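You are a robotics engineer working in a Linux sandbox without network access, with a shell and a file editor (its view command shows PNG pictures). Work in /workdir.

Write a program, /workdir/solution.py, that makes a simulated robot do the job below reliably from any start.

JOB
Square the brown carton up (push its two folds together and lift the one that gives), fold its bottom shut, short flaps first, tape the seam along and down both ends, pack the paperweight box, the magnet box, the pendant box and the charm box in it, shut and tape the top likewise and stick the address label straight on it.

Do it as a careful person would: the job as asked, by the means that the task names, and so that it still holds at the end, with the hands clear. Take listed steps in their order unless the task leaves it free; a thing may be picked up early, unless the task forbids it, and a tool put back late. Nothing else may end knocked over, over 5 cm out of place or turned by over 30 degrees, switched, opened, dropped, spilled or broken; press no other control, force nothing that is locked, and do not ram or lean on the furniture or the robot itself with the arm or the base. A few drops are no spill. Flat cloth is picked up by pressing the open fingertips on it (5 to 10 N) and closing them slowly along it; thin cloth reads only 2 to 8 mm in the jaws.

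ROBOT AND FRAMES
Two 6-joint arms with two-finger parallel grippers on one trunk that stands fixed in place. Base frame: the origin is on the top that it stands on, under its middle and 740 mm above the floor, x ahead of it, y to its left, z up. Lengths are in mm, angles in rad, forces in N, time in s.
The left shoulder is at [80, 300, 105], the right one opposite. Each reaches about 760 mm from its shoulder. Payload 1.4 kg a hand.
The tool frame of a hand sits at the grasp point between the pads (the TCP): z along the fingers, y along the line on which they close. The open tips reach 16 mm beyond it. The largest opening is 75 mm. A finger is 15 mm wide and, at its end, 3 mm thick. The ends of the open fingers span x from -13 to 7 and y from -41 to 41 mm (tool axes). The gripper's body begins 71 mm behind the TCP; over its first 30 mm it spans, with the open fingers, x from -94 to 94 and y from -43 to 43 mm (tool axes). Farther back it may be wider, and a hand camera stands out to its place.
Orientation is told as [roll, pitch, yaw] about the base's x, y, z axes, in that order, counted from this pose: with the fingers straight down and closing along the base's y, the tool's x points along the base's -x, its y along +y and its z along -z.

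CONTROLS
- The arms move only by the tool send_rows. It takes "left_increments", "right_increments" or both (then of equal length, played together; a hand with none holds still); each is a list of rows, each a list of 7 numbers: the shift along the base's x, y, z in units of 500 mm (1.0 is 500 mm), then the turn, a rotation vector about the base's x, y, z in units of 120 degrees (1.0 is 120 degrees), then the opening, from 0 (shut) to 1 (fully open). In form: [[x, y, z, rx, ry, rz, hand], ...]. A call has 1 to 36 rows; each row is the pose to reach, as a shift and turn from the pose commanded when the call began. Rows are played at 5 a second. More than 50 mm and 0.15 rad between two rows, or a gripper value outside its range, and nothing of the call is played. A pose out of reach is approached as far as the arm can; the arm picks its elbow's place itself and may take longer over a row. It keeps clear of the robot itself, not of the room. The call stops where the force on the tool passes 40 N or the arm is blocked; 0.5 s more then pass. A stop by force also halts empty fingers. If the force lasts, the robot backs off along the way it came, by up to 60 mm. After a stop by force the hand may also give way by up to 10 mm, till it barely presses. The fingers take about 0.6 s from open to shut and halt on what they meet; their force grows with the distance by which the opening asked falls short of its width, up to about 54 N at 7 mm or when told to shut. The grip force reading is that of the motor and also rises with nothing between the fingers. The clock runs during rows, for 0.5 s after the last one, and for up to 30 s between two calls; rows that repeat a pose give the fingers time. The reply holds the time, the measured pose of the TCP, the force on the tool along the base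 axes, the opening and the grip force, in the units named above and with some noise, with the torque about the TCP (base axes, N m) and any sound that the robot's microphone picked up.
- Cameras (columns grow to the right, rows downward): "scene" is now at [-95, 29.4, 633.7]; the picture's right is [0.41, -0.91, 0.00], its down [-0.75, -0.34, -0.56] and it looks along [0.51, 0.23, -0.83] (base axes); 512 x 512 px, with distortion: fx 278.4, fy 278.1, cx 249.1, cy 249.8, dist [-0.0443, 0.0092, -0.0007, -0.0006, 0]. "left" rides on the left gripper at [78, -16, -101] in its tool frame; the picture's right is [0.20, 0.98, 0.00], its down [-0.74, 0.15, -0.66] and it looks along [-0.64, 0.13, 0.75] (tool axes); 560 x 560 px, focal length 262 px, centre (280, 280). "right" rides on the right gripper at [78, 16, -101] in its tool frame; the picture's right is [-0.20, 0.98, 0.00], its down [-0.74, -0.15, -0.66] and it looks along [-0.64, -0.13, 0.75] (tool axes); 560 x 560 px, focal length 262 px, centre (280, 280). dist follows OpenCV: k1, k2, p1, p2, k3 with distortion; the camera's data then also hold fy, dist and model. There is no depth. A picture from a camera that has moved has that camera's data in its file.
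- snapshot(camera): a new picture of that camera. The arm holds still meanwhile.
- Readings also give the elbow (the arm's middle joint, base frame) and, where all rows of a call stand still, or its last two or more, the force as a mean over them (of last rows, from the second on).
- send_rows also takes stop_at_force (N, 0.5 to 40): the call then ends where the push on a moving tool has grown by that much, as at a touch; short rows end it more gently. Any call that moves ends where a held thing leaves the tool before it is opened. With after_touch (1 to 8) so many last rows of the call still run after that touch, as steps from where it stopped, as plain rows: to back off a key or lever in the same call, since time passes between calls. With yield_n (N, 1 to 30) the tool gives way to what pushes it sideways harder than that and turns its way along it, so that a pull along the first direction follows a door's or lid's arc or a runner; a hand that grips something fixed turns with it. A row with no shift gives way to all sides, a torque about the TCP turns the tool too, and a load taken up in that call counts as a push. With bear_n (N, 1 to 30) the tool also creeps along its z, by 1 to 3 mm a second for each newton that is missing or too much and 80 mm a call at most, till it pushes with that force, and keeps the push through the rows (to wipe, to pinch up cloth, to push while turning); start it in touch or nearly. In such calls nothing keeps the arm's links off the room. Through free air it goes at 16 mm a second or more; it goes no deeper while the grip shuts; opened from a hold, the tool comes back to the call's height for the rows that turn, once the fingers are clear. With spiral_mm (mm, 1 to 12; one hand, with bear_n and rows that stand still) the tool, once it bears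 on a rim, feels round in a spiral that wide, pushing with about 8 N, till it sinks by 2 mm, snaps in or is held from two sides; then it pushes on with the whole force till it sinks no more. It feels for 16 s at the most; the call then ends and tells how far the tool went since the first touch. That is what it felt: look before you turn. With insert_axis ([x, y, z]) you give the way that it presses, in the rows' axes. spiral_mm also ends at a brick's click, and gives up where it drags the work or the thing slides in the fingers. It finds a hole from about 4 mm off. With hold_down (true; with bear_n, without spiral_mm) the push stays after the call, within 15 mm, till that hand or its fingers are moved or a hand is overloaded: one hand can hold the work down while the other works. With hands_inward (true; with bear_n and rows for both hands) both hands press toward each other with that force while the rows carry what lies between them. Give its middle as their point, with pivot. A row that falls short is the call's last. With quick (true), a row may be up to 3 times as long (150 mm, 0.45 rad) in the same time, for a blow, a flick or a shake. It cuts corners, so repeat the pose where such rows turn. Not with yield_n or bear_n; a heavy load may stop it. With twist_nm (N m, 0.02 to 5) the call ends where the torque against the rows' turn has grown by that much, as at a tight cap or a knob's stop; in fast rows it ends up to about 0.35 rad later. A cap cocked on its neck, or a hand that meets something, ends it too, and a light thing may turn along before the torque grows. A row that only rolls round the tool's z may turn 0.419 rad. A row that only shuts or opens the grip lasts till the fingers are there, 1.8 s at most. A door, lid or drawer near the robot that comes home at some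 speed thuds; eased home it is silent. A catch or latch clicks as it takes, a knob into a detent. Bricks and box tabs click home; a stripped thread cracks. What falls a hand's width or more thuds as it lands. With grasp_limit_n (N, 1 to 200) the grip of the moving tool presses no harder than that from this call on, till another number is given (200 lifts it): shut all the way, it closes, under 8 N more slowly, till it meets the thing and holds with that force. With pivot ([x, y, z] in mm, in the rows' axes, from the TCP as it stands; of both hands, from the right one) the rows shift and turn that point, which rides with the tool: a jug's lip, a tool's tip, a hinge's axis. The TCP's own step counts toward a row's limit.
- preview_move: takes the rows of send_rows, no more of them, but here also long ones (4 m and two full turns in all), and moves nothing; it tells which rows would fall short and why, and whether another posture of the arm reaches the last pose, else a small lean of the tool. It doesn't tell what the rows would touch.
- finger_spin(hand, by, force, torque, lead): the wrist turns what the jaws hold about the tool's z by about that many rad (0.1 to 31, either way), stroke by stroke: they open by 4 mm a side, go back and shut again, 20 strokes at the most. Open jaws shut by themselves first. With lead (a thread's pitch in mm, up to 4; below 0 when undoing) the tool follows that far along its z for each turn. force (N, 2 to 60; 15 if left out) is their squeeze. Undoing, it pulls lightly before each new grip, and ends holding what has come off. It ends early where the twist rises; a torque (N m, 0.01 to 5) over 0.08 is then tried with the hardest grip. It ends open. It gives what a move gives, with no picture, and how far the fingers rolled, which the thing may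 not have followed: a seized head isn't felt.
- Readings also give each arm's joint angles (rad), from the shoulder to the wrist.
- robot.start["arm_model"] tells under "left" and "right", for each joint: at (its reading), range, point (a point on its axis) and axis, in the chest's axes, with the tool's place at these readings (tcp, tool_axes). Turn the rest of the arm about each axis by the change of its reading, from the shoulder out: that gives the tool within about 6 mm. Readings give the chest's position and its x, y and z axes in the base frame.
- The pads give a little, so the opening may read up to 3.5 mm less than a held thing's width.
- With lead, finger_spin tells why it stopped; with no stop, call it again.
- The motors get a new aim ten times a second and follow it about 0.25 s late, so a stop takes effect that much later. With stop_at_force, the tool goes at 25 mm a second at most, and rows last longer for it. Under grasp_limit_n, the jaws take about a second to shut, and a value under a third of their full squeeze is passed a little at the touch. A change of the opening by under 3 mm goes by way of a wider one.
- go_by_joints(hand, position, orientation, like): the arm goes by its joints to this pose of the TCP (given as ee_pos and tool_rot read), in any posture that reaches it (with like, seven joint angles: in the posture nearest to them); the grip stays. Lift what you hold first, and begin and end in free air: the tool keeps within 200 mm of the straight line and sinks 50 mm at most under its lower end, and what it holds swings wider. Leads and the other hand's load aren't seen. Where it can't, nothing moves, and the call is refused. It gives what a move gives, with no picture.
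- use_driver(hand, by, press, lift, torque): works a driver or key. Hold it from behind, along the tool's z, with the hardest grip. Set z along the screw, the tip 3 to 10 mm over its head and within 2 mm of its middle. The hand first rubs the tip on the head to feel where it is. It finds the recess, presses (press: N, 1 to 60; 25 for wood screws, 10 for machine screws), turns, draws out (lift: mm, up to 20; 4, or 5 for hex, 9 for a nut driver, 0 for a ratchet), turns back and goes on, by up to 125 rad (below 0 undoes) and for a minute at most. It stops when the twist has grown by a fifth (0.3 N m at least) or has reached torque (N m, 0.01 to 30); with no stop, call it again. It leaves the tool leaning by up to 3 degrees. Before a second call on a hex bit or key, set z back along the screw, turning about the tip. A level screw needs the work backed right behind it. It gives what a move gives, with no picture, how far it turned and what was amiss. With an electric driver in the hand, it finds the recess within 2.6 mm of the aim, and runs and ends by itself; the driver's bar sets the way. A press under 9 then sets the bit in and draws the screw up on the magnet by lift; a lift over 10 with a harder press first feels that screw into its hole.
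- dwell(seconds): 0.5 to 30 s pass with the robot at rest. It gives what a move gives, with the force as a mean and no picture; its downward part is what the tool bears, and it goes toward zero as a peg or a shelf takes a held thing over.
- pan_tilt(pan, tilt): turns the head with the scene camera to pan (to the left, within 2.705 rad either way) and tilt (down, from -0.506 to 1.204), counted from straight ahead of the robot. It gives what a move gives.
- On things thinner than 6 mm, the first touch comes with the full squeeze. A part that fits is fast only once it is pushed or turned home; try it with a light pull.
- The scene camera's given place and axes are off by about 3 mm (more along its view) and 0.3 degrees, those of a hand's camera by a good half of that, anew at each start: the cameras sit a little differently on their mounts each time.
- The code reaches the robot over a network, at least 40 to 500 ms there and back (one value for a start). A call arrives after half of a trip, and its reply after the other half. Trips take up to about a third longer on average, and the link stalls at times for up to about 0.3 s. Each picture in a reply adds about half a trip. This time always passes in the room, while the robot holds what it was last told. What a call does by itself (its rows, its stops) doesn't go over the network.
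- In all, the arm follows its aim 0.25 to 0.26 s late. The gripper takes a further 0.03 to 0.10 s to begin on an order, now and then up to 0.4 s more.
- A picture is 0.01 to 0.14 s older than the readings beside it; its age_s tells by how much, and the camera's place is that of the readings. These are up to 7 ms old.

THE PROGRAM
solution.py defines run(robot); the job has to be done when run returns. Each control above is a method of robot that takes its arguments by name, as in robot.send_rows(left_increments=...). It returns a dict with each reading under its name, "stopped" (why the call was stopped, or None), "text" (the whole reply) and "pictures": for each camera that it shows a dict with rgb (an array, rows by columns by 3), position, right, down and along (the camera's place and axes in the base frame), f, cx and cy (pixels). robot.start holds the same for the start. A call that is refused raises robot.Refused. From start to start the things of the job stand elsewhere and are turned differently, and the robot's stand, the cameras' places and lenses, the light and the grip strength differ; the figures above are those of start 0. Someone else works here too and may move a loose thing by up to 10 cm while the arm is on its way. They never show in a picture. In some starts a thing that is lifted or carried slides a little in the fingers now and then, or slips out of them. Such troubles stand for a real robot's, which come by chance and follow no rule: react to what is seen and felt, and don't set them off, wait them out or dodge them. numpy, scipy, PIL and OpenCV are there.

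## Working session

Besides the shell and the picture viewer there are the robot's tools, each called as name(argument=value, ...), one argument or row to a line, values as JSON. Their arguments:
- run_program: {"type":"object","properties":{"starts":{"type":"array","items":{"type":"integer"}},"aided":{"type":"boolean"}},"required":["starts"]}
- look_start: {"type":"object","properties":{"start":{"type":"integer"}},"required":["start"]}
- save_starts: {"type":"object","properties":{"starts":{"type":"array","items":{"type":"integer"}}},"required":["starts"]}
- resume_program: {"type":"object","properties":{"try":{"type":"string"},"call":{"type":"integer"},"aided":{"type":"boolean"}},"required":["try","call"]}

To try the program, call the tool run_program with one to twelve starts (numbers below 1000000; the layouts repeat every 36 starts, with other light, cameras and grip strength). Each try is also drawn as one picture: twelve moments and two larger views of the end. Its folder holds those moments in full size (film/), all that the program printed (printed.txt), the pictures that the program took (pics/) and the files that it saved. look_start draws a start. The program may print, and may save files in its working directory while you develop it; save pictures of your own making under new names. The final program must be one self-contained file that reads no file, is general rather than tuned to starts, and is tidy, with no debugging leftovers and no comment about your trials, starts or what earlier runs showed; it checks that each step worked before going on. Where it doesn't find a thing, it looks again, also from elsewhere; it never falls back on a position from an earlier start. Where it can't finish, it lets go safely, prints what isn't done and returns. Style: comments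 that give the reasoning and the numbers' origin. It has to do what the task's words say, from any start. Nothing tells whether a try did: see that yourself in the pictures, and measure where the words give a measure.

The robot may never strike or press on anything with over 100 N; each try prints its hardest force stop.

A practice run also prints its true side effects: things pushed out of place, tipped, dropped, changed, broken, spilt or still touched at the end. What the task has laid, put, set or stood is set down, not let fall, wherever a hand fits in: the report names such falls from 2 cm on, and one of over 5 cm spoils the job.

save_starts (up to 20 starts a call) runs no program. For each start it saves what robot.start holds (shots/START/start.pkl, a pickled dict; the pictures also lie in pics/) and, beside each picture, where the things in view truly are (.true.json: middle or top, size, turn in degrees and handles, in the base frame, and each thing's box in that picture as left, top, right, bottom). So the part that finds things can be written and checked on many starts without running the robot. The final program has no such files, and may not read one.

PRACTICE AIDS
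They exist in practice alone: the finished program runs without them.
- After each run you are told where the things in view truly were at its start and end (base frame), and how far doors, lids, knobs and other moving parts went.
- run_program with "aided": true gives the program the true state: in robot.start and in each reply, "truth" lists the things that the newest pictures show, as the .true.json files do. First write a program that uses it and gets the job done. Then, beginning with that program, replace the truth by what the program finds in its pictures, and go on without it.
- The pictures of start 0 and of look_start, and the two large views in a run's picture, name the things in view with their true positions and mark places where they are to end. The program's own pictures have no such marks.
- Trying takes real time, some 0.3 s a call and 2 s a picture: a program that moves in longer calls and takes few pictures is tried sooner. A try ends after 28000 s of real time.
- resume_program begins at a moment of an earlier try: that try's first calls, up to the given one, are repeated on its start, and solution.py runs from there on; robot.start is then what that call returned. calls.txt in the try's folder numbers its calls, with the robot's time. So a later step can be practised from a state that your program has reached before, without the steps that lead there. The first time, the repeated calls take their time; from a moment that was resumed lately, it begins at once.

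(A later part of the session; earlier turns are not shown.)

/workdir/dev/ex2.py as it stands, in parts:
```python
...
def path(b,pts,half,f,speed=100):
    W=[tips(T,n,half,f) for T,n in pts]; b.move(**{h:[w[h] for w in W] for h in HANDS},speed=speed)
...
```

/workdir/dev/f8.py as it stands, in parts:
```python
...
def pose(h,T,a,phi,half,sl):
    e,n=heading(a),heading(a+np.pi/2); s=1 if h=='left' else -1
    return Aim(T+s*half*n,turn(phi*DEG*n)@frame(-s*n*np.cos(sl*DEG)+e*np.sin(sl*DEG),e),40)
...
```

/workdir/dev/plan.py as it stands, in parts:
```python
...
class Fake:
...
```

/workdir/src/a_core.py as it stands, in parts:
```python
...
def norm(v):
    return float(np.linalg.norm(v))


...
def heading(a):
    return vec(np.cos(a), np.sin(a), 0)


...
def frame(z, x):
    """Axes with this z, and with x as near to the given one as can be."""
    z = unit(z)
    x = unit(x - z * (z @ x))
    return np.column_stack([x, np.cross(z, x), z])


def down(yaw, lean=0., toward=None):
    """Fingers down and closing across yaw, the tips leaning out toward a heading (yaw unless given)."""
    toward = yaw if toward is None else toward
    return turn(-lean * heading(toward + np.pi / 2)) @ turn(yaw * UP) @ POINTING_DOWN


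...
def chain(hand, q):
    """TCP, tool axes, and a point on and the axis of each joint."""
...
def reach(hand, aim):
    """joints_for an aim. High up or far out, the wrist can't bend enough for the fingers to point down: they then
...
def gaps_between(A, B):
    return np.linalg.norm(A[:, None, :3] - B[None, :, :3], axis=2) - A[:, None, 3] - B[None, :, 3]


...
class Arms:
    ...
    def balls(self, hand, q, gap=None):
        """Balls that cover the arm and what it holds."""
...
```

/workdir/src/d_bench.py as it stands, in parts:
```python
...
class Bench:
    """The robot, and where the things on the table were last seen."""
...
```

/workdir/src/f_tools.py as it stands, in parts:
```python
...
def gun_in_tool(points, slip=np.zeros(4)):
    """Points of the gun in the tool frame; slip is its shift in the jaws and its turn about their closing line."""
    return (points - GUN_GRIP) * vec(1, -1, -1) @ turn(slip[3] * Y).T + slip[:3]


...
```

```bash
cd /workdir && cat dev/sm.sh dev/lg.sh dev/ed.py dev/v.py dev/bx.py dev/hx.py dev/plan.py; ls runs | tail -20; cat solution.py
```

```text
#!/bin/bash
# sm.sh RUN : one summary per start
for d in $(ls -d /workdir/runs/$(printf %03d $1)_start* | sort -t t -k3 -n); do echo "## $(basename $d) $(grep CHECKPOINT $d/log.txt | awk '{printf "%s:%s ",$4,$(NF-4)}')"; grep -E "FAILED|^END|>>" $d/log.txt | grep -v -E "heard: (rip|snap)" | cut -c1-${W:-220}; done
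#!/bin/bash
# lg.sh RUN START [FROMSTEP] [TOSTEP] : log section
f=$(ls -d /workdir/runs/$(printf %03d $1)_start$2)/log.txt
awk -v a=${3:-0} -v b=${4:-99} '/^==== STEP/{s=$3} s>=a&&s<=b' $f | cut -c1-${W:-200}
"""tiny exact-replace helper: from ed import *; R(file, old, new)"""
import glob
def R(f,old,new,n=1):
    p=glob.glob(f'/workdir/src/{f}*.py')[0] if len(f)==1 else f; s=open(p).read()
    assert s.count(old)==n,(f,s.count(old),old); open(p,'w').write(s.replace(old,new))
"""v.py RUN START call[,call..] [crop] : pictures of those calls with the fitted/true outlines"""
import sys; sys.path.insert(0,'/workdir/dev')
from drv import *
def get(run,start,calls):
    d=f'/workdir/runs/{int(run):03d}_start{start}'; L=looks(d,lambda m:m['n'] in calls); return L
def crop(p,parts,im,z,pad=25):
    u=p.pixels(np.vstack(parts))*z; a=np.maximum(u.min(0)-pad*z,0).astype(int); b=(u.max(0)+pad*z).astype(int); s=max(b-a); return im[a[1]:a[1]+s,a[0]:a[0]+s].copy()
if __name__=='__main__':
    run,start,calls=sys.argv[1:4]; L=get(run,start,[int(c) for c in calls.split(',')])
    ims=[p.rgb if p.camera!='scene' or len(sys.argv)>4 else p.rgb[90:400,95:405].copy() for p in L]
    sheet(ims,cols=3,size=500,names=[f'{p.n} {p.camera}' for p in L])
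"""true pose of the standing carton in the model's terms; offline check of the fit"""
import sys; sys.path.insert(0,'/workdir/dev')
from v import *
def true_pose(T,near=np.pi/4):
    ths=[T[k]['now'] if k!='back wall' else 180-T[k]['now'] for k in('left wall','right wall','back wall') if k in T]
    if not ths: return None
    th=ths[0]*DEG; s=71.5*vec(-np.cos(th),np.sin(th),0); M=[];P=[]
    PARTS={'brown carton':('centre',-s),'back wall':('centre',s),'left wall':('centre',101.5*X),'right wall':('centre',-101.5*X)}
    for e,z in(('top',UP),('bottom',-UP)): PARTS.update({f'front {e} flap':('pivot',-s+50*z),f'back {e} flap':('pivot',s+50*z),f'left {e} flap':('pivot',101.5*X+47*z),f'right {e} flap':('pivot',-101.5*X+47*z)})
    for k,(key,m) in PARTS.items():
        if k in T: M.append(m); P.append(T[k][key])
    if len(M)<4: return None
    M=np.array(M,float);P=np.array(P,float); R=Rotation.align_vectors(P-P.mean(0),M-M.mean(0))[0].as_matrix(); C=P.mean(0)-R@M.mean(0)
    if abs(R[2,2])<.995: return None
    a=near+wrap(angle_of(R[:,0])-near,np.pi); skew=wrap(angle_of(R@s)-a-np.pi/2,np.pi); e='top' if R[2,2]>0 else 'bottom'
    order=('back','front') if (R@s)@heading(a+np.pi/2)>0 else ('front','back'); g=lambda k:T.get(f'{k} {e} flap',{}).get('now',np.nan)*DEG
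    return np.array([C[0],C[1],a,g(order[0]),g(order[1]),np.nanmean([g('left'),g('right')]),skew]),(BODY if e=='top' else ON_FLAPS),C[2]
def cases(runs):
    for r in runs:
        for d in rundirs(r):
            for p in looks(d):
                t=true_pose(p.truth)
                if t and not np.isnan(t[0][:3]).any(): yield d,p,np.nan_to_num(t[0],nan=np.pi/2),t[1],t[2]
if __name__=='__main__':
    C=[c for c in cases([82,84]) if abs(c[2][6])<.2]; print(len(C))
    L=[(p,p.mask('card'),p.robot(),t,top) for d,p,t,top,z in C]
    V=[(View(p,m*(1-p.cover([slab((317,-290),-.3,210,210,0,50)] if 'start1/' in p.file else [])),r,box_shape(t,top),2),t,top) for p,m,r,t,top in L]
    def f(x):
        dv.DIM[:]=x; return np.concatenate([v.misfit(box_shape(t,top)) for v,t,top in V])
    x=dv.DIM.copy()
    for _ in range(6):
        r=f(x); J=np.column_stack([(f(x+d)-f(x-d))/2 for d in np.eye(7)]); x=x+np.linalg.solve(J.T@J+.5*np.eye(7),-J.T@r); print(x,(r**2).sum())
    dv.DIM[:]=x
    for d,p,t,top,z in C:
        k=KINDS['upturned']; q,ov=fit([p],'card',k.shape,t+vec(5,-5,.05,.1,.1,.1,-.05),k.steps,[slab((317,-290),-.3,210,210,0,50)] if 'start1/' in p.file else [])
        print(d[-11:],p.n,p.camera,fmt(t),'err',fmt(q-t),round(ov,2),round(z))
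"""harness for the full program: records pictures with truth, checkpoints"""
from dv import *
import dv
from PIL import Image
def record():
    look=Eyes.look
    def f(self,camera):
        p=look(self,camera); r=self.arms.robot
        d={k:v for k,v in p.__dict__.items() if k!='log'}; d.update(truth=dict(r.fresh),all=dict(r.T),n=r.n,tag=[x.name for x in traceback.extract_stack()[:-1] if '/src/' in x.filename],tool={h:chain(h,self.arms.joints(h))[:2] for h in HANDS})
        pickle.dump(d,open('looks.pkl','ab')); return p
    Eyes.look=f
def rundirs(run): return sorted(glob.glob(f'/workdir/runs/{int(run):03d}_*'),key=lambda d:int(d.split('start')[-1]))
def looks(d,sel=None):
    out=[]; F=[f for f in sorted(glob.glob(d+'/pics/*.png'),key=lambda f:int(os.path.basename(f).split('_')[0])) if not os.path.basename(f).startswith('000')]
    with open(d+'/looks.pkl','rb') as fh:
        for i,f in enumerate(F):
            try: m=pickle.load(fh)
            except EOFError: break
            assert m['camera'] in f,(f,m['camera'])
            if sel and not sel(m): continue
            p=Picture.__new__(Picture); p.__dict__.update(m); p.file=f; p.i=i; p.rgb=np.array(Image.open(f).convert('RGB'))
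            p.log=np.log(cv2.GaussianBlur(p.rgb.astype(np.float32),(0,0),.6)+4); out.append(p)
    return out
def outline(p,parts,col=(0,255,0),im=None,z=1):
    im=cv2.resize(p.rgb,None,fx=z,fy=z,interpolation=cv2.INTER_CUBIC) if im is None else im
    for part in parts: cv2.polylines(im,[cv2.convexHull(((p.pixels(part)*z-.5)*16).astype(np.int32))],True,col,1,cv2.LINE_AA,4)
    return im
def sheet(ims,cols=4,size=400,out='/workdir/pics/m.png',names=None):
    ims=[cv2.resize(a,(size,int(size*a.shape[0]/a.shape[1])),interpolation=cv2.INTER_AREA if a.shape[1]>size else cv2.INTER_CUBIC) for a in ims]; h=max(a.shape[0] for a in ims); cols=min(cols,len(ims))
    S=np.zeros((h*((len(ims)+cols-1)//cols),size*cols,3),np.uint8)
    for i,a in enumerate(ims):
        if names: cv2.putText(a,str(names[i]),(3,14),0,.5,(255,0,255),1)
        S[i//cols*h:i//cols*h+a.shape[0],i%cols*size:i%cols*size+size]=a
    Image.fromarray(S).save(out)
"""planning mock: perfect tracking, things are where they are thought to be; reports clearances per step"""
import sys; sys.path.insert(0,'/workdir/dev')
import dv; from dv import *
import json
def layout(s):
    T={}
    for f in sorted(glob.glob(f'/workdir/shots/{s}/pics/*.true.json'))+sorted(glob.glob(f'/workdir/shots/{s+36}/pics/*.true.json')):
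        J=json.load(open(f)); J=J if isinstance(J,list) else J['things']
        for t in J: T.setdefault(t['name'].replace('brown carton ',''),t)
    for d in glob.glob(f'/workdir/runs/080_start{s}'):
        with open(d+'/looks.pkl','rb') as fh:
            try:
                while True: A=pickle.load(fh)['all']
            except EOFError: pass
        for k,t in A.items(): T.setdefault(k,t)
    P={}; g=lambda k,d=0: vec(*T[k]['centre'][:2],T[k]['yaw']*DEG+d)
    t=T['inside']; a=t['yaw']*DEG; P['carton']=np.r_[(vec(*t['top'][:2],0)-45.5*heading(a-np.pi/2)+70*heading(a))[:2],a]
    P['gun']=g('red tape gun'); P['label']=g('address label',-np.pi/2)
    for n in GOODS: P[n]=g(n)
    P['board']=g('goods board') if 'goods board' in T else np.mean([P[n] for n in GOODS],0)
    y=P['gun'][1]; table=(max(395,5*int((P['gun'][0]+200)/5)),)+((-365,920) if y>300 else (-770,520) if y>50 else (-925,375))
    return P,table
class Fake:
    class Refused(Exception): pass
    def __init__(s,n):
        s.start=pickle.load(open(f'/workdir/shots/{n}/start.pkl','rb')); s.r={k:v for k,v in s.start.items() if k not in('pictures',)}; s.r['time']=0; s.n=0
        s.pose={h:(vec(*s.r[h+'_ee_pos']),Rotation.from_euler('xyz',s.r[h+'_tool_rot']).as_matrix()@POINTING_DOWN) for h in HANDS}
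    def send_rows(s,**k):
        for h in HANDS:
            if h+'_increments' in k:
                r=np.array(k[h+'_increments'][-1]); p,R=s.pose[h]; p,R=s.pose[h]=p+500*r[:3],turn(r[3:6]*120*DEG)@R
                s.r[h+'_ee_pos']=list(p); s.r[h+'_tool_rot']=Rotation.from_matrix(R@POINTING_DOWN).as_euler('xyz'); s.r[h+'_gripper_width']=max(75*r[6],2); n=len(k[h+'_increments'])
        s.r['time']+=n/5+.8; s.n+=1; return dict(s.r,text='heard: rip' ,stopped=None)
def mock(n,verbose=False,upto=99):
    dv.STIFFNESS[:]=1e12; b=Bench(Fake(n)); P,b.table=layout(n); worst={}
    def chk(c,what):
        if not c and ('slide' in what or 'into place' in what): raise Trouble(what)
    dv.check=chk; dv.gun_slip=lambda b:np.zeros(4); b.see=lambda name,*c,**k:b.pose[name]; b.confirm=lambda *a,**k:None
    for k,p in P.items(): b.note(k,p)
    play=b.arms.play
    def spy(rows):
        A=b.arms; fn=[f.name for f in traceback.extract_stack() if '/src/' in f.filename and 'a_core' not in f.filename]; tr=any(f.name=='travel' for f in traceback.extract_stack())
        names=['table','behind','fixed','self','column']+list(A.blocks); N=len(next(iter(rows.values())))
        for i in list(range(N-1,-1,-2)):
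            for h in rows:
                o=HANDS[h=='left']; q,g=rows[h][i]; fx=np.vstack([MAST_BALLS,A.balls(o,*(rows[o][i] if o in rows else (A.sent[o],)))])
                c=dict(zip(names,A.clearances(h,q,fx,g))); c['limit']=200*min((q-LOW).min(),(HIGH-q).min()); B=A.balls(h,q,g)
                c['table']=(B[len(A.held[h])+10:-3,2]-B[len(A.held[h])+10:-3,3]).min()
                for k,v in c.items():
                    if not tr and (k=='carton' or (k in GOODS+('board',) and fn[-1] in('drag','pick_up','pack_one')) or (k=='gun' and 'gun' in ''.join(fn)) or (k=='label' and fn[-1]=='stick_label')): continue
                    key=(fn[-1]+'*'*tr,h[0],k[:5]); worst[key]=min(worst.get(key,99),v)
        play(rows)
    b.arms.play=spy; b.arms.travel(**PARK) if 0 else None
    b.arms.move(**{h:b.arms.aim[h].but(50*UP) for h in HANDS}) if 0 else None
    b.arms.play=play; b.arms.move(**PARK,by_joints=True); b.arms.play=spy; out=[]; t0=time.process_time()
    for i,(name,f) in enumerate(STEPS[1:upto],1):
        worst.clear(); err=''
        try: f(b)
        except Trouble as e: err=' !!'+[x.name for x in traceback.extract_tb(e.__traceback__) if 'a_core' not in x.filename][-1]+': '+str(e)
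        bad=' '.join(f'{k[0]}.{k[1]}.{k[2]}={v:.0f}' for k,v in worst.items() if v<LIM)
        if verbose: print(i,f.__name__,round(b.arms.reply['time']),b.arms.robot.n,round(time.process_time()-t0),b.pose['carton'][:2].round(),bad,err)
        elif bad or err: out.append(f'[{i}] {bad}{err}')
        if err: break
    if not verbose: print(n,*out,flush=True)
    return b
LIM=float(os.environ.get('LIM',8))
if __name__=='__main__':
    S=[int(x) for x in sys.argv[1:]]
    for n in S: mock(n,len(S)==1,int(os.environ.get('UPTO',99)))
080_start13
080_start16
080_start17
080_start18
080_start22
080_start29
080_start3
080_start32
080_start34
081_start0
081_start1
081_start13
082_start1
082_start13
082_start2
083_start13
084_start13
085_start1
085_start13
085_start2
import sys; sys.path.insert(0,'/workdir/dev')
from drv import *
def run(robot): drive(robot)
```

```bash
cd /workdir && W=190 dev/lg.sh 085 13 225 380
```

```text
dev/lg.sh: line 3: printf: 085: invalid octal number
ls: cannot access '/workdir/runs/000_start13': No such file or directory
awk: fatal: cannot open file `/log.txt' for reading: No such file or directory
```

```bash
cd /workdir && W=190 dev/lg.sh 85 13 8 12
```

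```text
==== STEP 8 turning the carton upright
226 SEE turn_upright:254 carton [299. -41.] [19. 89. 89. 90. -3.] ov 0.97 | true [296. -40. 122.] a=-162 ez=[   0.   -0. -100.] th=88 bb=90 fb=90 lb=90
tumble [('right', 15, 69, 0, -30), ('right', 15, 167, 0, 5), ('right', 30, 209, 0, 5), ('right', 30, 212, 0, -30), ('right', 45, 413, 0, -30)]
227 389s tumble:222 R [334 -142 100] off[0 -0 2] 0d F[1 -0 1] g50
228 393s tumble:222 L [270 56 101] off[3 1 3] 1d F[1 -1 2] g0
229 394s tumble:223 L [268 45 92] off[-3 3 -6] 1d F[-1 2 -2] g0 R [330 -130 101] off[1 -2 3] 1d F[1 -1 1] g50
230 394s tumble:223 L [274 40 103] off[-1 1 -1] 0d F[-2 2 -1] g0 R [328 -127  97] off[-0 -0 1] 0d F[0 -0 -2] g50
231 CONFIRM carton [299. -42.] [19. 88. 89. 90. -3.] ov 0.97 was [299. -41.] [19. 89. 89. 90. -3.]
232 396s tumble:225 L [276 27 104] off[0 -1 6] 1d F[-1 4 0] g0 R [323 -115  98] off[-1 -0 -0] 1d F[1 -2 1] g50
233 397s tumble:227 L [276 26 105] off[1 -2 7] 1d F[-5 9 1] g0 R [322 -115  98] off[-2 -0 0] 1d F[4 -6 -2] g50
235 406s tumble:230 L [315 44 102] off[5 1 1] 1d F[4 7 1] g0 R [304 -103 105] off[-6 2 4] 2d F[0 -8 2] g50
236 408s tumble:232 L [310 44 75] off[0 1 2] 0d F[0 6 0] g0 R [308 -106  76] off[-2 1 3] 1d F[-1 -7 1] g50
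237 410s tumble:233 L [308 76 81] off[-2 0 -7] 1d F[-1 -0 -3] g0 R [309 -138  86] off[-1 1 -2] 1d F[0 1 -3] g50
238 412s turn_upright:261 L [333 419 225] off[3 -1 -5] 1d F[1 -0 0] g0
239 416s turn_upright:261 R [331 -417 226] off[1 3 -4] 1d F[-1 2 -3] g50
240 SEE turn_upright:262 carton [304. -28.] [ 5.  0. -1.  2.  2.] ov 0.98 | true [303. -29.  52.] a=5 ez=[  0.   0. 100.] th=88 fb=90
CHECKPOINT before step 9 packing the goods call 241 t 417.3 cpu 27
==== STEP 9 packing the goods
242 418s swing:283 L [333 420 225] off[3 -0 -5] 1d F[1 -1 0] g0
243 421s swing:283 R [277 -103 201] off[-1 -0 -2] 1d F[-1 -4 -4] g59
244 422s swing:284 R [309 -99 151] off[-1 0 5] 1d F[-0 1 2] g59
245 424s swing:285 R [309 -100 150] off[-1 -0 4] 0d F[-0 -1 2] g3
246 427s swing:288 R [365 -51 150] off[2 3 4] 2d F[-3 -0 0] g3
247 428s swing:289 R [365 -52 150] off[2 3 4] 1d F[-2 -2 0] g3
248 429s swing:289 R [365 -52 150] off[5 5 4] 2d F[0 2 -0] g3
249 431s swing:291 R [363 -53 149] off[3 4 3] 1d F[1 1 1] g39
250 432s swing:292 R [348 -87 195] off[-0 1 -7] 1d F[-2 -0 -4] g39
251 SEE swing:293 carton [297. -23.] [70. -1.  0. -0.  2.] ov 0.99 | true [296. -21.  52.] a=69 ez=[  0.   0. 100.] th=88 bb=90 fb=90 lb=90 rb=90
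252 434s pack:256 L [332 420 226] off[2 0 -4] 1d F[1 -1 -1] g0
253 SEE pack_one:236 carton [297. -23.] [70. -2.  0. -0.  2.] ov 0.99 | true [296. -21.  52.] a=69 ez=[  0.   0. 100.] th=88 bb=90 fb=90 lb=90 rb=90
254 438s pick_up:12 R [153 -475 137] off[1 0 3] 1d F[0 1 -1] g75
257 SEE pick_up:13 paperweight box [ 183. -504.] [-39.] ov 0.95 | true [182.0, -502.0, 28.0] -129.0 tilt 0
258 441s pick_up:16 R [175 -497 111] off[-1 2 2] 0d F[-0 1 1] g75
259 442s pick_up:17 R [176 -499  88] off[-0 -0 4] 1d F[-0 1 1] g75
260 443s pick_up:17 R [177 -499  88] off[-0 -1 4] 1d F[-0 -1 1] g75
261 445s pick_up:18 R [177 -499  38] off[0 -1 4] 0d F[-2 0 0] g75
262 446s pick_up:21 R [176 -499  34] off[0 -0 4] 0d F[-0 -0 2] g75
263 448s pick_up:22 R [176 -499  34] off[0 -0 4] 0d F[-0 0 2] g53
264 449s pack_one:241 R [177 -497 118] off[0 2 -6] 1d F[-1 1 -3] g53
265 453s pack_one:242 R [272 -3 224] off[-1 -3 -1] 19d F[-3 -4 -6] g53
266 456s pack_one:243 R [266 11 109] off[-2 -4 -1] 1d F[-2 -4 -2] g53
267 458s pack_one:244 R [264 16 42] off[1 -0 4] 1d F[1 -1 -0] g53
268 460s pack_one:246 R [263 16 42] off[1 -1 4] 0d F[1 0 1] g62
269 462s pack_one:249 R [267 -10 198] off[-1 2 -7] 14d F[-2 -2 -3] g50
271 SEE pack_one:236 carton [297. -23.] [70. -3.  1.  0.  2.] ov 0.99 | true [296. -21.  52.] a=69 ez=[  0.   0. 100.] th=88 fb=90 lb=90 rb=90
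272 469s pick_up:12 R [89 -548 138] off[2 0 4] 1d F[0 -1 1] g75
275 SEE pick_up:13 magnet box [ 116. -579.] [44.] ov 0.94 | true [115.0, -576.0, 28.0] -137.0 tilt 0
276 472s pick_up:16 R [109 -569 108] off[-1 4 -1] 1d F[-1 3 -1] g75
277 473s pick_up:17 R [110 -574  88] off[-0 -1 4] 1d F[1 -1 2] g75
278 474s pick_up:17 R [110 -573  88] off[-0 -1 4] 1d F[-0 -1 1] g75
279 476s pick_up:18 R [111 -573  39] off[-0 -2 5] 1d F[-1 -1 1] g75
280 477s pick_up:21 R [110 -572  33] off[-1 -1 4] 1d F[-1 1 2] g75
281 478s pick_up:22 R [110 -572  33] off[-1 -1 4] 1d F[0 0 2] g52
282 480s pack_one:241 R [111 -570 117] off[0 2 -7] 1d F[-1 -0 -3] g52
283 485s pack_one:242 R [262 -32 228] off[1 0 3] 19d F[1 -0 1] g52
284 487s pack_one:243 R [244 -47 106] off[-1 1 -4] 1d F[0 -0 -1] g52
285 490s pack_one:244 R [249 -16 41] off[-3 -5 3] 0d F[-2 -4 -0] g52
286 492s pack_one:246 R [250 -15 41] off[-2 -4 3] 0d F[-1 -2 1] g62
287 494s pack_one:249 R [267 -10 199] off[-2 3 -6] 14d F[-3 -1 -4] g50
289 SEE pack_one:236 carton [306.  -3.] [68. -3.  1.  0.  2.] ov 0.99 | true [305.  -2.  52.] a=67 ez=[ -0.   0. 100.] th=88 fb=90 lb=90 rb=90
290 500s pick_up:12 R [228 -539 139] off[3 1 5] 2d F[-0 3 -0] g75
293 SEE pick_up:13 pendant box [ 256. -570.] [-44.] ov 0.96 | true [257.0, -568.0, 28.0] -134.0 tilt 0
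294 504s pick_up:16 R [247 -561 107] off[-4 4 -2] 1d F[-3 3 -3] g75
295 505s pick_up:17 R [251 -565  88] off[0 -0 4] 0d F[0 -1 2] g75
296 506s pick_up:17 R [251 -565  87] off[0 -0 3] 0d F[1 -1 0] g75
297 507s pick_up:18 R [250 -566  40] off[0 -1 6] 1d F[1 0 1] g75
298 508s pick_up:21 R [250 -565  34] off[-1 -2 5] 1d F[-1 -0 0] g75
299 510s pick_up:22 R [250 -565  33] off[-0 -2 5] 1d F[1 -1 3] g52
300 512s pack_one:241 R [250 -563 117] off[-1 1 -7] 0d F[-1 0 -2] g52
301 518s pack_one:242 R [337 -3 229] off[-1 -0 4] 19d F[-3 -2 -3] g52
302 520s pack_one:243 R [348  3 111] off[-4 -3 1] 1d F[-4 -4 -2] g52
303 522s pack_one:244 R [356  4 44] off[-1 1 6] 1d F[0 2 1] g52
304 524s pack_one:246 R [356  4 44] off[-1 1 6] 1d F[-0 -1 1] g62
305 527s pack_one:249 R [336 -11 203] off[3 3 -2] 15d F[2 2 2] g50
307 SEE pack_one:236 carton [306.  -3.] [68. -3.  1.  0.  2.] ov 0.93 | true [305.  -2.  52.] a=67 ez=[ -0.   0. 100.] th=88 fb=90 lb=90 rb=90
308 537s pick_up:12 R [223 -620 138] off[-0 -0 4] 4d F[-1 2 0] g74
311 SEE pick_up:13 charm box [ 191. -646.] [-36.] ov 0.94 | true [190.0, -643.0, 28.0] -126.0 tilt 0
312 540s pick_up:16 R [195 -636 108] off[-1 3 -1] 0d F[-0 3 -1] g74
313 541s pick_up:17 R [195 -640  87] off[-0 -1 3] 0d F[1 -4 2] g74
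314 542s pick_up:17 R [195 -640  87] off[-0 -1 3] 0d F[0 -1 1] g74
315 544s pick_up:18 R [195 -639  40] off[-0 -1 6] 1d F[-0 1 1] g74
316 545s pick_up:21 R [195 -640  34] off[-1 -2 5] 1d F[-1 0 2] g74
317 547s pick_up:22 R [195 -640  34] off[-1 -2 5] 1d F[1 -2 3] g52
318 548s pack_one:241 R [196 -638 116] off[0 1 -8] 1d F[-1 -0 -3] g52
319 556s pack_one:242 R [325 -34 230] off[0 -0 5] 18d F[-0 0 -1] g52
320 558s pack_one:243 R [325 -57 108] off[-2 0 -2] 1d F[-0 1 1] g52
321 561s pack_one:244 R [346 -29 41] off[-1 -4 3] 0d F[-2 -4 -1] g52
322 563s pack_one:246 R [346 -29 41] off[-1 -4 3] 0d F[-2 -3 0] g62
323 566s pack_one:249 R [335 -15 198] off[1 -1 -7] 13d F[2 3 1] g50
324 571s pack:260 R [330 -421 230] off[-0 -1 -0] 1d F[2 -0 3] g50
326 SEE pack:261 carton [306.  -3.] [68. -3.  1.  0.  2.] ov 0.88 | true [305.  -1.  52.] a=67 ez=[  0.  -0. 100.] th=88 lb=90 rb=90
CHECKPOINT before step 10 folding the short top flaps call 327 t 574.3 cpu 29
==== STEP 10 folding the short top flaps
328 579s fold_short_flaps:317 L [358 122 156] off[2 3 3] 15d F[-1 0 1] g0
329 582s fold_short_flaps:317 R [257 -127 155] off[2 -2 2] 1d F[2 -0 2] g0
330 CONFIRM carton [306.  -3.] [68. -3.  1.  0.  2.] ov 0.88 was [306.  -3.] [68. -3.  1.  0.  2.]
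331 586s fold_short_flaps:319 L [324 42 95] off[-0 -0 4] 1d F[0 -0 4] g0 R [284 -48 92] off[-3 -1 2] 1d F[-1 -1 2] g0
332 587s fold_short_flaps:324 L [332 51 73] off[3 -1 8] 2d F[0 -2 4] g0
333 588s fold_short_flaps:326 L [322 45 84] off[-2 3 -7] 1d F[1 -1 1] g0
334 591s fold_short_flaps:324 R [282 -73 55] off[10 14 9] 5d F[-0 2 4] g0
335 593s fold_short_flaps:326 R [282 -54 81] off[-6 -7 -10] 3d F[1 3 2] g0
336 595s fold_short_flaps:327 L [348 94 159] off[2 -1 -4] 8d F[4 -1 1] g0 R [268 -98 165] off[2 3 2] 0d F[0 0 2] g0
337 597s fold_short_flaps:328 L [347 142 214] off[2 -3 0] 27d F[0 -1 1] g0 R [265 -150 211] off[-1 1 -2] 1d F[-2 2 -3] g0
338 SEE fold_short_flaps:331 carton [300. -19.] [67. -1.  0. 85.  2.] ov 0.91 | true [299. -17.  52.] a=67 ez=[  0.  -0. 100.] th=88 lt=65 rt=75
CHECKPOINT before step 11 folding the long top flaps call 339 t 598.2 cpu 29
==== STEP 11 folding the long top flaps
340 603s swing:283 L [330 418 226] off[0 -2 -4] 1d F[-1 -1 -1] g0
341 604s swing:283 R [220 -22 202] off[-1 -1 -1] 1d F[-1 -3 -4] g60
342 606s swing:284 R [234  7 151] off[0 -2 5] 1d F[1 1 2] g60
343 608s swing:285 R [234  7 150] off[0 -1 4] 0d F[-0 -1 2] g3
344 610s swing:288 R [274 38 149] off[-3 -1 3] 1d F[-1 -4 -1] g3
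345 611s swing:289 R [273 38 149] off[-3 -1 3] 1d F[-1 -4 0] g3
346 612s swing:289 R [275 38 149] off[-4 -2 3] 1d F[-2 -3 -2] g3
347 614s swing:291 R [276 38 149] off[-4 -2 3] 1d F[-2 -3 -2] g40
348 616s swing:292 R [248 32 200] off[-0 0 -3] 1d F[0 -1 -2] g40
349 SEE swing:293 carton [294. -29.] [16. -1. -1. 85.  2.] ov 0.91 | true [294. -28.  52.] a=16 ez=[ -0.  -0. 100.] th=88 lb=90 lt=65 rt=75
350 620s fold_long_flaps:352 R [322 -122 160] off[-0 3 6] 1d F[-1 1 1] g0
351 622s fold_long_flaps:352 L [332 57 195] off[-1 1 0] 16d F[-5 3 -5] g50
352 625s fold_long_flaps:353 L [335 43 96] off[-4 8 1] 1d F[-3 5 -0] g50
353 628s fold_long_flaps:354 L [339 57 95] off[-1 22 0] 4d F[-0 6 2] g51 R [300 -52 141] off[1 -5 37] 5d F[1 -13 21] g0
354 630s fold_long_flaps:355 L [334 61 187] off[0 6 -8] 14d F[3 -0 1] g50
355 632s fold_long_flaps:356 L [288 74 164] off[23 7 10] 7d F[4 5 7] g9
  >> 356 stopped in row 11 (left hand): the force on the tool passed its limit at 42 N (the readings are from after the stop); the commanded pose is now the measured one
FAILED shut:371 fold_long_flaps:357 move:282 play:319 Trouble: a move ended early (stopped in row 11 (left hand): the force on the tool passed its limit at 42 N (the readings are from after 
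END [290. -37.  52.] a=8 ez=[ -0.  -0. 100.] th=90 ft=6 lb=90 lt=68 rt=75
```

```bash
cd /workdir && W=210 dev/lg.sh 85 2 7 7; W=190 dev/lg.sh 85 13 7 7
```

```text
==== STEP 7 taping the bottom
181 264s pick_up:12 L [231 482 112] off[2 -2 -0] 1d F[0 -0 1] g60
184 SEE pick_up:13 gun [224. 472.] [-176.] ov 0.92 | true [224.0, 468.0, 29.0] -176.0 tilt 0
185 266s pick_up:16 L [259 492 87] off[-5 -1 -0] 1d F[-2 -1 -1] g60
186 268s pick_up:17 L [264 495 67] off[1 3 5] 1d F[-0 -0 1] g60
187 268s pick_up:17 L [263 492 66] off[0 2 4] 0d F[0 1 1] g60
188 270s pick_up:18 L [263 493 16] off[1 3 4] 1d F[0 1 2] g60
189 271s pick_up:21 L [263 492 12] off[0 2 4] 1d F[1 1 1] g60
190 272s pick_up:22 L [262 492 11] off[0 2 4] 0d F[-3 -1 2] g22
191 274s take_gun:49 L [264 495 117] off[1 2 -5] 0d F[-1 -2 -6] g22
192 276s hold_shut:111 R [356 -22 249] off[-1 -2 5] 5d F[-2 -3 -2] g75
193 277s hold_shut:112 R [356 -23 236] off[-2 -3 4] 3d F[1 1 3] g75
194 278s hold_shut:112 R [359 -19 233] off[-1 -2 1] 3d F[1 1 1] g75
195 281s hold_shut:113 R [356 -20 168] off[-4 -3 -6] 3d F[-2 0 13] g52
197 SEE hold_shut:116 carton [301. -41.] [19. 90. 90. 90. -2.] ov 0.98 | true [300. -41. 121.] a=-161 ez=[  -0.    0. -100.] th=88 bb=90 fb=90 lb=90
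198 289s roll_tape:141 L [158 -89 221] off[0 1 7] 1d F[1 1 -2] g22
201 291s roll_tape:143 L [170 -88 123] off[2 -1 7] 1d F[0 -0 -2] g22
202 292s roll_tape:143 L [168 -87 116] off[1 -2 7] 1d F[1 0 -3] g22
203 294s roll_tape:146 L [195 -78 116] off[4 1 0] 2d F[-6 -4 -4] g22 R [354 -20 167] off[-6 -3 -7] 2d F[3 1 15] g52
  >> 204 left hand out of reach, approached as far as the arm can: row 5 (row 5: the arm would meet the other arm; short by 10.0 mm and 0.0 rad) | the right forearm leant on something, up to 5 N
FAILED tape:201 roll_tape:149 move:282 play:319 Trouble: a move ended early (left hand out of reach, approached as far as the arm can: row 5 (row 5: the arm would meet the other arm; short by 10.0 mm and 0.0 ra
END [301. -42. 121.] a=-160 ez=[  -0.   -0. -100.] th=88 bb=90 fb=90 lb=90
==== STEP 7 taping the bottom
168 287s pick_up:12 L [221 476 116] off[5 1 4] 1d F[0 0 1] g60
171 SEE pick_up:13 gun [215. 457.] [192.] ov 0.93 | true [217.0, 458.0, 29.0] -168.0 tilt 0
172 290s pick_up:16 L [247 481 86] off[-3 -2 -1] 1d F[-1 0 -1] g60
173 291s pick_up:17 L [252 485 66] off[1 3 4] 1d F[-1 1 2] g60
174 292s pick_up:17 L [250 482 63] off[0 2 1] 0d F[1 1 0] g60
175 294s pick_up:18 L [251 483 16] off[2 2 4] 1d F[-1 0 1] g60
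176 295s pick_up:21 L [250 482 12] off[1 2 4] 1d F[-0 0 1] g60
177 297s pick_up:22 L [250 482 11] off[1 1 3] 1d F[0 1 2] g22
178 298s take_gun:49 L [252 483 118] off[1 -0 -4] 0d F[-0 -0 -7] g22
179 301s hold_shut:111 R [358 -23 247] off[0 -1 3] 5d F[2 1 2] g75
180 302s hold_shut:112 R [357 -24 237] off[-0 -1 5] 3d F[-2 -2 -2] g75
181 303s hold_shut:112 R [358 -23 234] off[-0 -1 2] 2d F[-2 -2 -2] g75
182 306s hold_shut:113 R [353 -24 165] off[-5 -3 -9] 3d F[-2 1 12] g52
184 SEE hold_shut:116 carton [298. -41.] [18. 90. 90. 90. -2.] ov 0.98 | true [296. -40. 121.] a=-163 ez=[  -0.   -0. -100.] th=88 bb=90 fb=90 lb=90
185 314s roll_tape:141 L [159 -87 224] off[4 1 10] 2d F[1 0 -2] g22
188 317s roll_tape:143 L [167 -85 125] off[2 -1 9] 1d F[0 -1 -1] g22
189 318s roll_tape:143 L [164 -84 114] off[2 -1 7] 1d F[2 -1 -2] g22
190 321s roll_tape:146 L [193 -78 117] off[6 -1 1] 2d F[-7 -3 -6] g22 R [352 -24 165] off[-6 -3 -9] 3d F[2 2 13] g52
  >> 191 heard: rip, rip
191 323s roll_tape:149 L [194 -76 159] off[2 -1 -5] 1d F[-8 -0 -7] g22
  >> 192 heard: rip
192 324s roll_tape:158 L [226 -66 193] off[34 9 19] 7d F[-0 0 -8] g22
  >> 193 heard: rip
193 326s roll_tape:163 L [237 -56 181] off[9 7 -8] 3d F[0 -1 1] g22 R [354 -24 165] off[-4 -3 -9] 2d F[-0 1 13] g52
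  >> 194 heard: rip
194 328s roll_tape:166 L [254 -56 179] off[5 1 -2] 1d F[-1 -1 4] g22
195 331s let_go_of_top:122 R [400 -144 241] off[2 1 -3] 7d F[5 2 5] g52
  >> 196 heard: rip, rip, rip
196 335s roll_tape:170 L [357 -26 179] off[13 1 -3] 4d F[-5 0 -1] g22
197 338s roll_tape:172 R [250 -84 203] off[-3 -2 -1] 0d F[-2 -2 -2] g30
198 340s roll_tape:173 R [246 -94 171] off[-7 -12 -3] 3d F[1 -0 13] g30
  >> 199 heard: rip
199 342s roll_tape:174 L [394 -11 178] off[3 0 -3] 2d F[-4 0 1] g22
200 346s roll_tape:178 L [425 -2 151] off[3 -0 9] 3d F[1 -0 -4] g22
  >> 201 heard: rip
201 348s roll_tape:181 L [402 -4 151] off[-5 3 0] 2d F[9 2 -3] g22 R [247 -94 171] off[-6 -12 -3] 3d F[-4 -2 15] g30
  >> 202 heard: rip
202 350s roll_tape:183 L [402 -8 98] off[-1 0 9] 2d F[9 2 -2] g22
203 353s roll_tape:189 L [400 -7 96] off[-3 1 -3] 1d F[11 1 -4] g22
204 354s roll_tape:189 L [400 -8 101] off[-3 0 3] 2d F[14 1 -3] g22
205 355s roll_tape:189 L [403 -9 110] off[-0 -1 11] 2d F[11 3 -0] g22
206 357s roll_tape:189 L [406 -11 116] off[3 -3 18] 2d F[10 2 2] g22
207 358s roll_tape:189 L [410 -12 121] off[7 -4 23] 3d F[10 2 1] g22
  >> 208 heard: snap
208 360s roll_tape:192 L [406 -9 100] off[3 -1 2] 2d F[1 -1 -3] g22 R [245 -92 171] off[-8 -11 -3] 3d F[-1 -2 14] g30
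209 362s roll_tape:194 L [432  0 218] off[5 1 -6] 0d F[-0 1 -7] g22
210 364s let_go_of_top:122 R [295 -207 246] off[2 -1 2] 20d F[-0 2 0] g30
213 370s put_gun:69 L [253 485 117] off[2 2 5] 1d F[-0 -0 -4] g22
214 372s put_gun:70 L [253 485 37] off[2 2 5] 1d F[0 1 -2] g22
215 373s put_gun:70 L [249 483 35] off[1 3 3] 1d F[1 1 -3] g22
216 374s put_gun:71 L [249 484 16] off[1 3 6] 1d F[0 0 -1] g22
217 375s put_gun:73 L [248 483 14] off[0 3 2] 1d F[-1 -0 -1] g22
218 377s put_gun:74 L [248 483 14] off[0 3 2] 1d F[-1 -0 -0] g60
219 379s put_gun:76 L [248 483 107] off[-2 0 -5] 1d F[-2 -2 -2] g60
222 SEE put_gun:77 gun [209. 456.] [192.] ov 0.95 | true [212.0, 459.0, 29.0] -168.0 tilt 0
224 SEE tape:203 carton [299. -41.] [19. 90. 90. 90. -2.] ov 0.97 | true [296. -40. 122.] a=-162 ez=[   0.   -0. -100.] th=88 bb=90 fb=90 lb=90
CHECKPOINT before step 8 turning the carton upright call 225 t 384.6 cpu 25
```

```bash
cd /workdir && cat > dev/k3.py <<'E'
import sys; sys.path.insert(0,'/workdir/dev')
from plan import *
b=Bench(Fake(0)); A=b.arms
names=['f']*10+['h']*10+['cam','wr','wr2','pitch','fa1','fa2','fa3','fa4','fa5','fa6','elbow','u1','u2','u3','u4','sh','foot']
def test(pose,H,zs=(-58,-10,15),hx=60,yaw=50,lean=25,toward=None,pitch=100,v=True):
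    top=vec(*pose[:2],H); a=pose[2]*DEG; e=heading(a); n=heading(a+np.pi/2); roller=gun_in_tool(GUN_ROLLER); wall=116
    hold=Aim(top+hx*e,down(a+yaw*DEG,lean*DEG,None if toward is None else a+toward*DEG),52,at=vec(7,0,16))
    qr,mr=reach('right',hold); R=A.balls('right',qr,52); out=[]
    for x,z,p in [(-wall,z,pitch) for z in zs]+[(-wall+60,12,92)]:
        g=Aim(top+x*e+z*UP,frame(-n,-np.cos(p*DEG)*e-np.sin(p*DEG)*UP),0,at=roller)
        ql,ml=reach('left',g); L=A.balls('left',ql,20); G=gaps_between(L,R); i,j=np.unravel_index(G.argmin(),G.shape)
        gun=chain('left',ql); GB=np.c_[gun[0]+GUN_BALLS[:,:3]@gun[1].T,GUN_BALLS[:,3]]; G2=gaps_between(GB,R); 
        out.append(f'{G.min():.0f}({names[i]}/{names[j]}) gun {G2.min():.0f}({G2.min(1).argmin()}/{names[G2.min(0).argmin()]})')
    if v: print(pose,H,hx,yaw,lean,toward,*out,'m',round(mr,2),round(ml,2),qr.round(2), 'forced',round(norm(chain('right',qr)[1]-hold.R)/DEG/1.41))
    return chain('left',ql),chain('right',qr)
if __name__=='__main__':
    l,r=test((301,-41,19),174); print(l[2].round(),l[0].round(),r[2].round(),r[0].round())
    test((298,-41,18),174); test((295,-30,15),174); test((303,-46,16),104)
    for H in (174,104):
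      for yaw,lean,to in ((50,35,None),(50,35,90),(50,45,90),(30,35,80),(10,35,90),(0,35,90),(50,35,110),(30,45,100)): test((301,-41,19),H,yaw=yaw,lean=lean,toward=to)
E
python3 dev/k3.py; ls runs/085_start13/film runs/085_start13
```

```text
(301, -41, 19) 174 60 50 25 None 80(f/elbow) gun 64(14/elbow) 65(f/elbow) gun 61(14/fa4) 64(f/elbow) gun 54(4/elbow) 40(f/fa2) gun 24(14/fa2) m 0.29 1.09 [ 0.7  0.4  1.1  1.2 -0.2 -0.5] forced 0
[[ 60. 300. 105.]
 [ 68. 282. 105.]
 [ 26. 376. 348.]
 [126. 152. 410.]
 [156.  85. 410.]
 [156.  85. 410.]] [212. -72. 366.] [[  60. -300.  105.]
 [  75. -287.  105.]
 [ 144. -227.  353.]
 [ 325.  -69.  429.]
 [ 347.  -50.  361.]
 [ 347.  -50.  361.]] [358. -22. 191.]
(298, -41, 18) 174 60 50 25 None 85(f/elbow) gun 69(14/elbow) 70(f/elbow) gun 65(14/fa4) 68(f/fa4) gun 60(4/elbow) 42(f/fa2) gun 26(14/fa2) m 0.3 1.08 [ 0.7  0.3  1.2  1.2 -0.2 -0.4] forced 0
(295, -30, 15) 174 60 50 25 None 101(f/elbow) gun 84(15/fa4) 88(f/elbow) gun 79(14/fa4) 81(f/fa4) gun 77(4/elbow) 48(f/fa2) gun 35(14/fa2) m 0.31 1.05 [ 0.7  0.3  1.2  1.2 -0.2 -0.4] forced 0
(303, -46, 16) 104 60 50 25 None 113(f/u2) gun 83(15/elbow) 103(f/u1) gun 74(15/fa4) 94(f/elbow) gun 70(15/fa4) 59(f/fa1) gun 30(14/fa2) m 0.6 0.79 [ 0.7  0.3  1.5  0.9 -0.2 -0.4] forced 0
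(301, -41, 19) 174 60 50 35 None 112(f/elbow) gun 74(15/fa4) 86(f/fa3) gun 69(14/fa3) 72(f/fa3) gun 68(14/fa4) 45(f/fa1) gun 36(14/fa1) m 0.54 1.09 [ 0.7  0.2  1.4  1.  -0.3 -0.5] forced 0
(301, -41, 19) 174 60 50 35 90 78(f/elbow) gun 73(13/elbow) 71(f/elbow) gun 66(3/elbow) 74(f/elbow) gun 58(3/elbow) 67(f/fa3) gun 61(5/elbow) m 0.1 1.09 [ 0.6  0.5  1.   1.4 -0.6 -0.6] forced 4
(301, -41, 19) 174 60 50 45 90 86(f/elbow) gun 83(13/elbow) 81(f/elbow) gun 74(3/elbow) 83(f/fa6) gun 67(3/elbow) 83(f/fa4) gun 68(5/elbow) m 0.1 1.09 [ 0.5  0.5  1.   1.4 -0.8 -0.7] forced 1
(301, -41, 19) 174 60 30 35 80 81(f/elbow) gun 76(13/elbow) 74(f/elbow) gun 70(3/elbow) 78(f/elbow) gun 62(3/elbow) 72(f/fa3) gun 57(12/cam) m 0.15 1.09 [ 0.5  0.5  1.   1.4 -0.6 -0.2] forced 0
(301, -41, 19) 174 60 10 35 90 84(f/elbow) gun 81(4/u2) 80(f/elbow) gun 72(3/elbow) 81(f/fa6) gun 66(3/elbow) 81(f/fa4) gun 42(2/cam) m 0.1 1.09 [ 0.5  0.6  0.9  1.4 -0.6  0. ] forced 5
(301, -41, 19) 174 60 0 35 90 86(f/elbow) gun 83(4/u2) 82(f/elbow) gun 75(3/elbow) 84(f/fa6) gun 68(3/elbow) 84(f/fa4) gun 33(2/cam) m 0.1 1.09 [ 0.5  0.6  1.   1.4 -0.6  0.2] forced 4
(301, -41, 19) 174 60 50 35 110 79(f/elbow) gun 73(13/elbow) 71(f/elbow) gun 67(3/elbow) 74(f/elbow) gun 59(3/elbow) 67(f/fa3) gun 62(5/elbow) m 0.1 1.09 [ 0.6  0.5  1.   1.4 -0.6 -0.7] forced 18
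(301, -41, 19) 174 60 30 45 100 88(f/elbow) gun 84(4/u2) 84(f/elbow) gun 76(3/elbow) 86(f/fa6) gun 70(3/elbow) 86(f/fa4) gun 69(5/elbow) m 0.1 1.09 [ 0.5  0.6  1.   1.4 -0.8 -0.4] forced 11
(301, -41, 19) 104 60 50 35 None 124(f/u2) gun 89(15/fa3) 107(f/fa2) gun 72(15/fa4) 92(f/fa2) gun 68(15/fa4) 49(f/pitch) gun 36(14/fa1) m 0.83 0.79 [ 0.7  0.2  1.7  0.7 -0.3 -0.5] forced 0
(301, -41, 19) 104 60 50 35 90 96(f/u2) gun 75(15/elbow) 85(f/elbow) gun 73(14/elbow) 76(f/elbow) gun 72(13/elbow) 85(f/fa3) gun 65(14/fa4) m 0.3 0.79 [ 0.6  0.5  1.2  1.2 -0.6 -0.6] forced 0
(301, -41, 19) 104 60 50 45 90 104(f/u2) gun 85(15/elbow) 96(f/elbow) gun 83(14/elbow) 87(f/elbow) gun 83(13/elbow) 97(f/fa3) gun 76(8/f) m 0.38 0.79 [ 0.5  0.5  1.3  1.2 -0.8 -0.7] forced 0
(301, -41, 19) 104 60 30 35 80 103(f/u2) gun 80(15/elbow) 95(f/u1) gun 78(14/elbow) 85(f/elbow) gun 78(15/fa6) 89(f/fa3) gun 57(12/cam) m 0.46 0.79 [ 0.5  0.5  1.4  1.1 -0.6 -0.2] forced 0
(301, -41, 19) 104 60 10 35 90 99(f/u2) gun 86(15/elbow) 89(f/elbow) gun 82(4/u2) 82(f/elbow) gun 80(4/u2) 86(f/elbow) gun 45(2/cam) m 0.29 0.79 [ 0.5  0.6  1.2  1.2 -0.6  0. ] forced 0
(301, -41, 19) 104 60 0 35 90 100(f/u2) gun 89(15/elbow) 92(f/elbow) gun 84(4/u2) 85(f/elbow) gun 82(4/u2) 84(f/cam) gun 39(2/cam) m 0.29 0.79 [ 0.5  0.6  1.2  1.2 -0.6  0.2] forced 0
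(301, -41, 19) 104 60 50 35 110 88(f/u2) gun 78(15/elbow) 75(f/elbow) gun 72(4/u2) 69(f/elbow) gun 69(3/u1) 67(f/elbow) gun 64(4/elbow) m 0.1 0.79 [ 0.6  0.7  1.   1.4 -0.6 -0.7] forced 7
(301, -41, 19) 104 60 30 45 100 98(f/u2) gun 89(5/u3) 90(f/elbow) gun 81(4/u2) 87(f/elbow) gun 81(3/u1) 79(f/elbow) gun 73(4/elbow) m 0.1 0.79 [ 0.5  0.7  1.   1.4 -0.8 -0.4] forced 0
runs/085_start13:
calls.txt
ck_110.9.pkl
ck_145.2.pkl
ck_166.3.pkl
ck_196.6.pkl
ck_224.7.pkl
ck_250.7.pkl
ck_283.9.pkl
ck_384.6.pkl
ck_417.3.pkl
ck_574.3.pkl
ck_598.2.pkl
film
film.png
log.txt
looks.pkl
pics
printed.txt
solution.py

runs/085_start13/film:
00_0s.png
01_50s.png
02_111s.png
03_165s.png
04_263s.png
05_335s.png
06_383s.png
07_434s.png
08_496s.png
09_573s.png
10_597s.png
11_637s.png
```

```bash
cd /workdir && python3 dev/v.py 85 13 224,226,240,326,338,349
```

```text
(no output)
```

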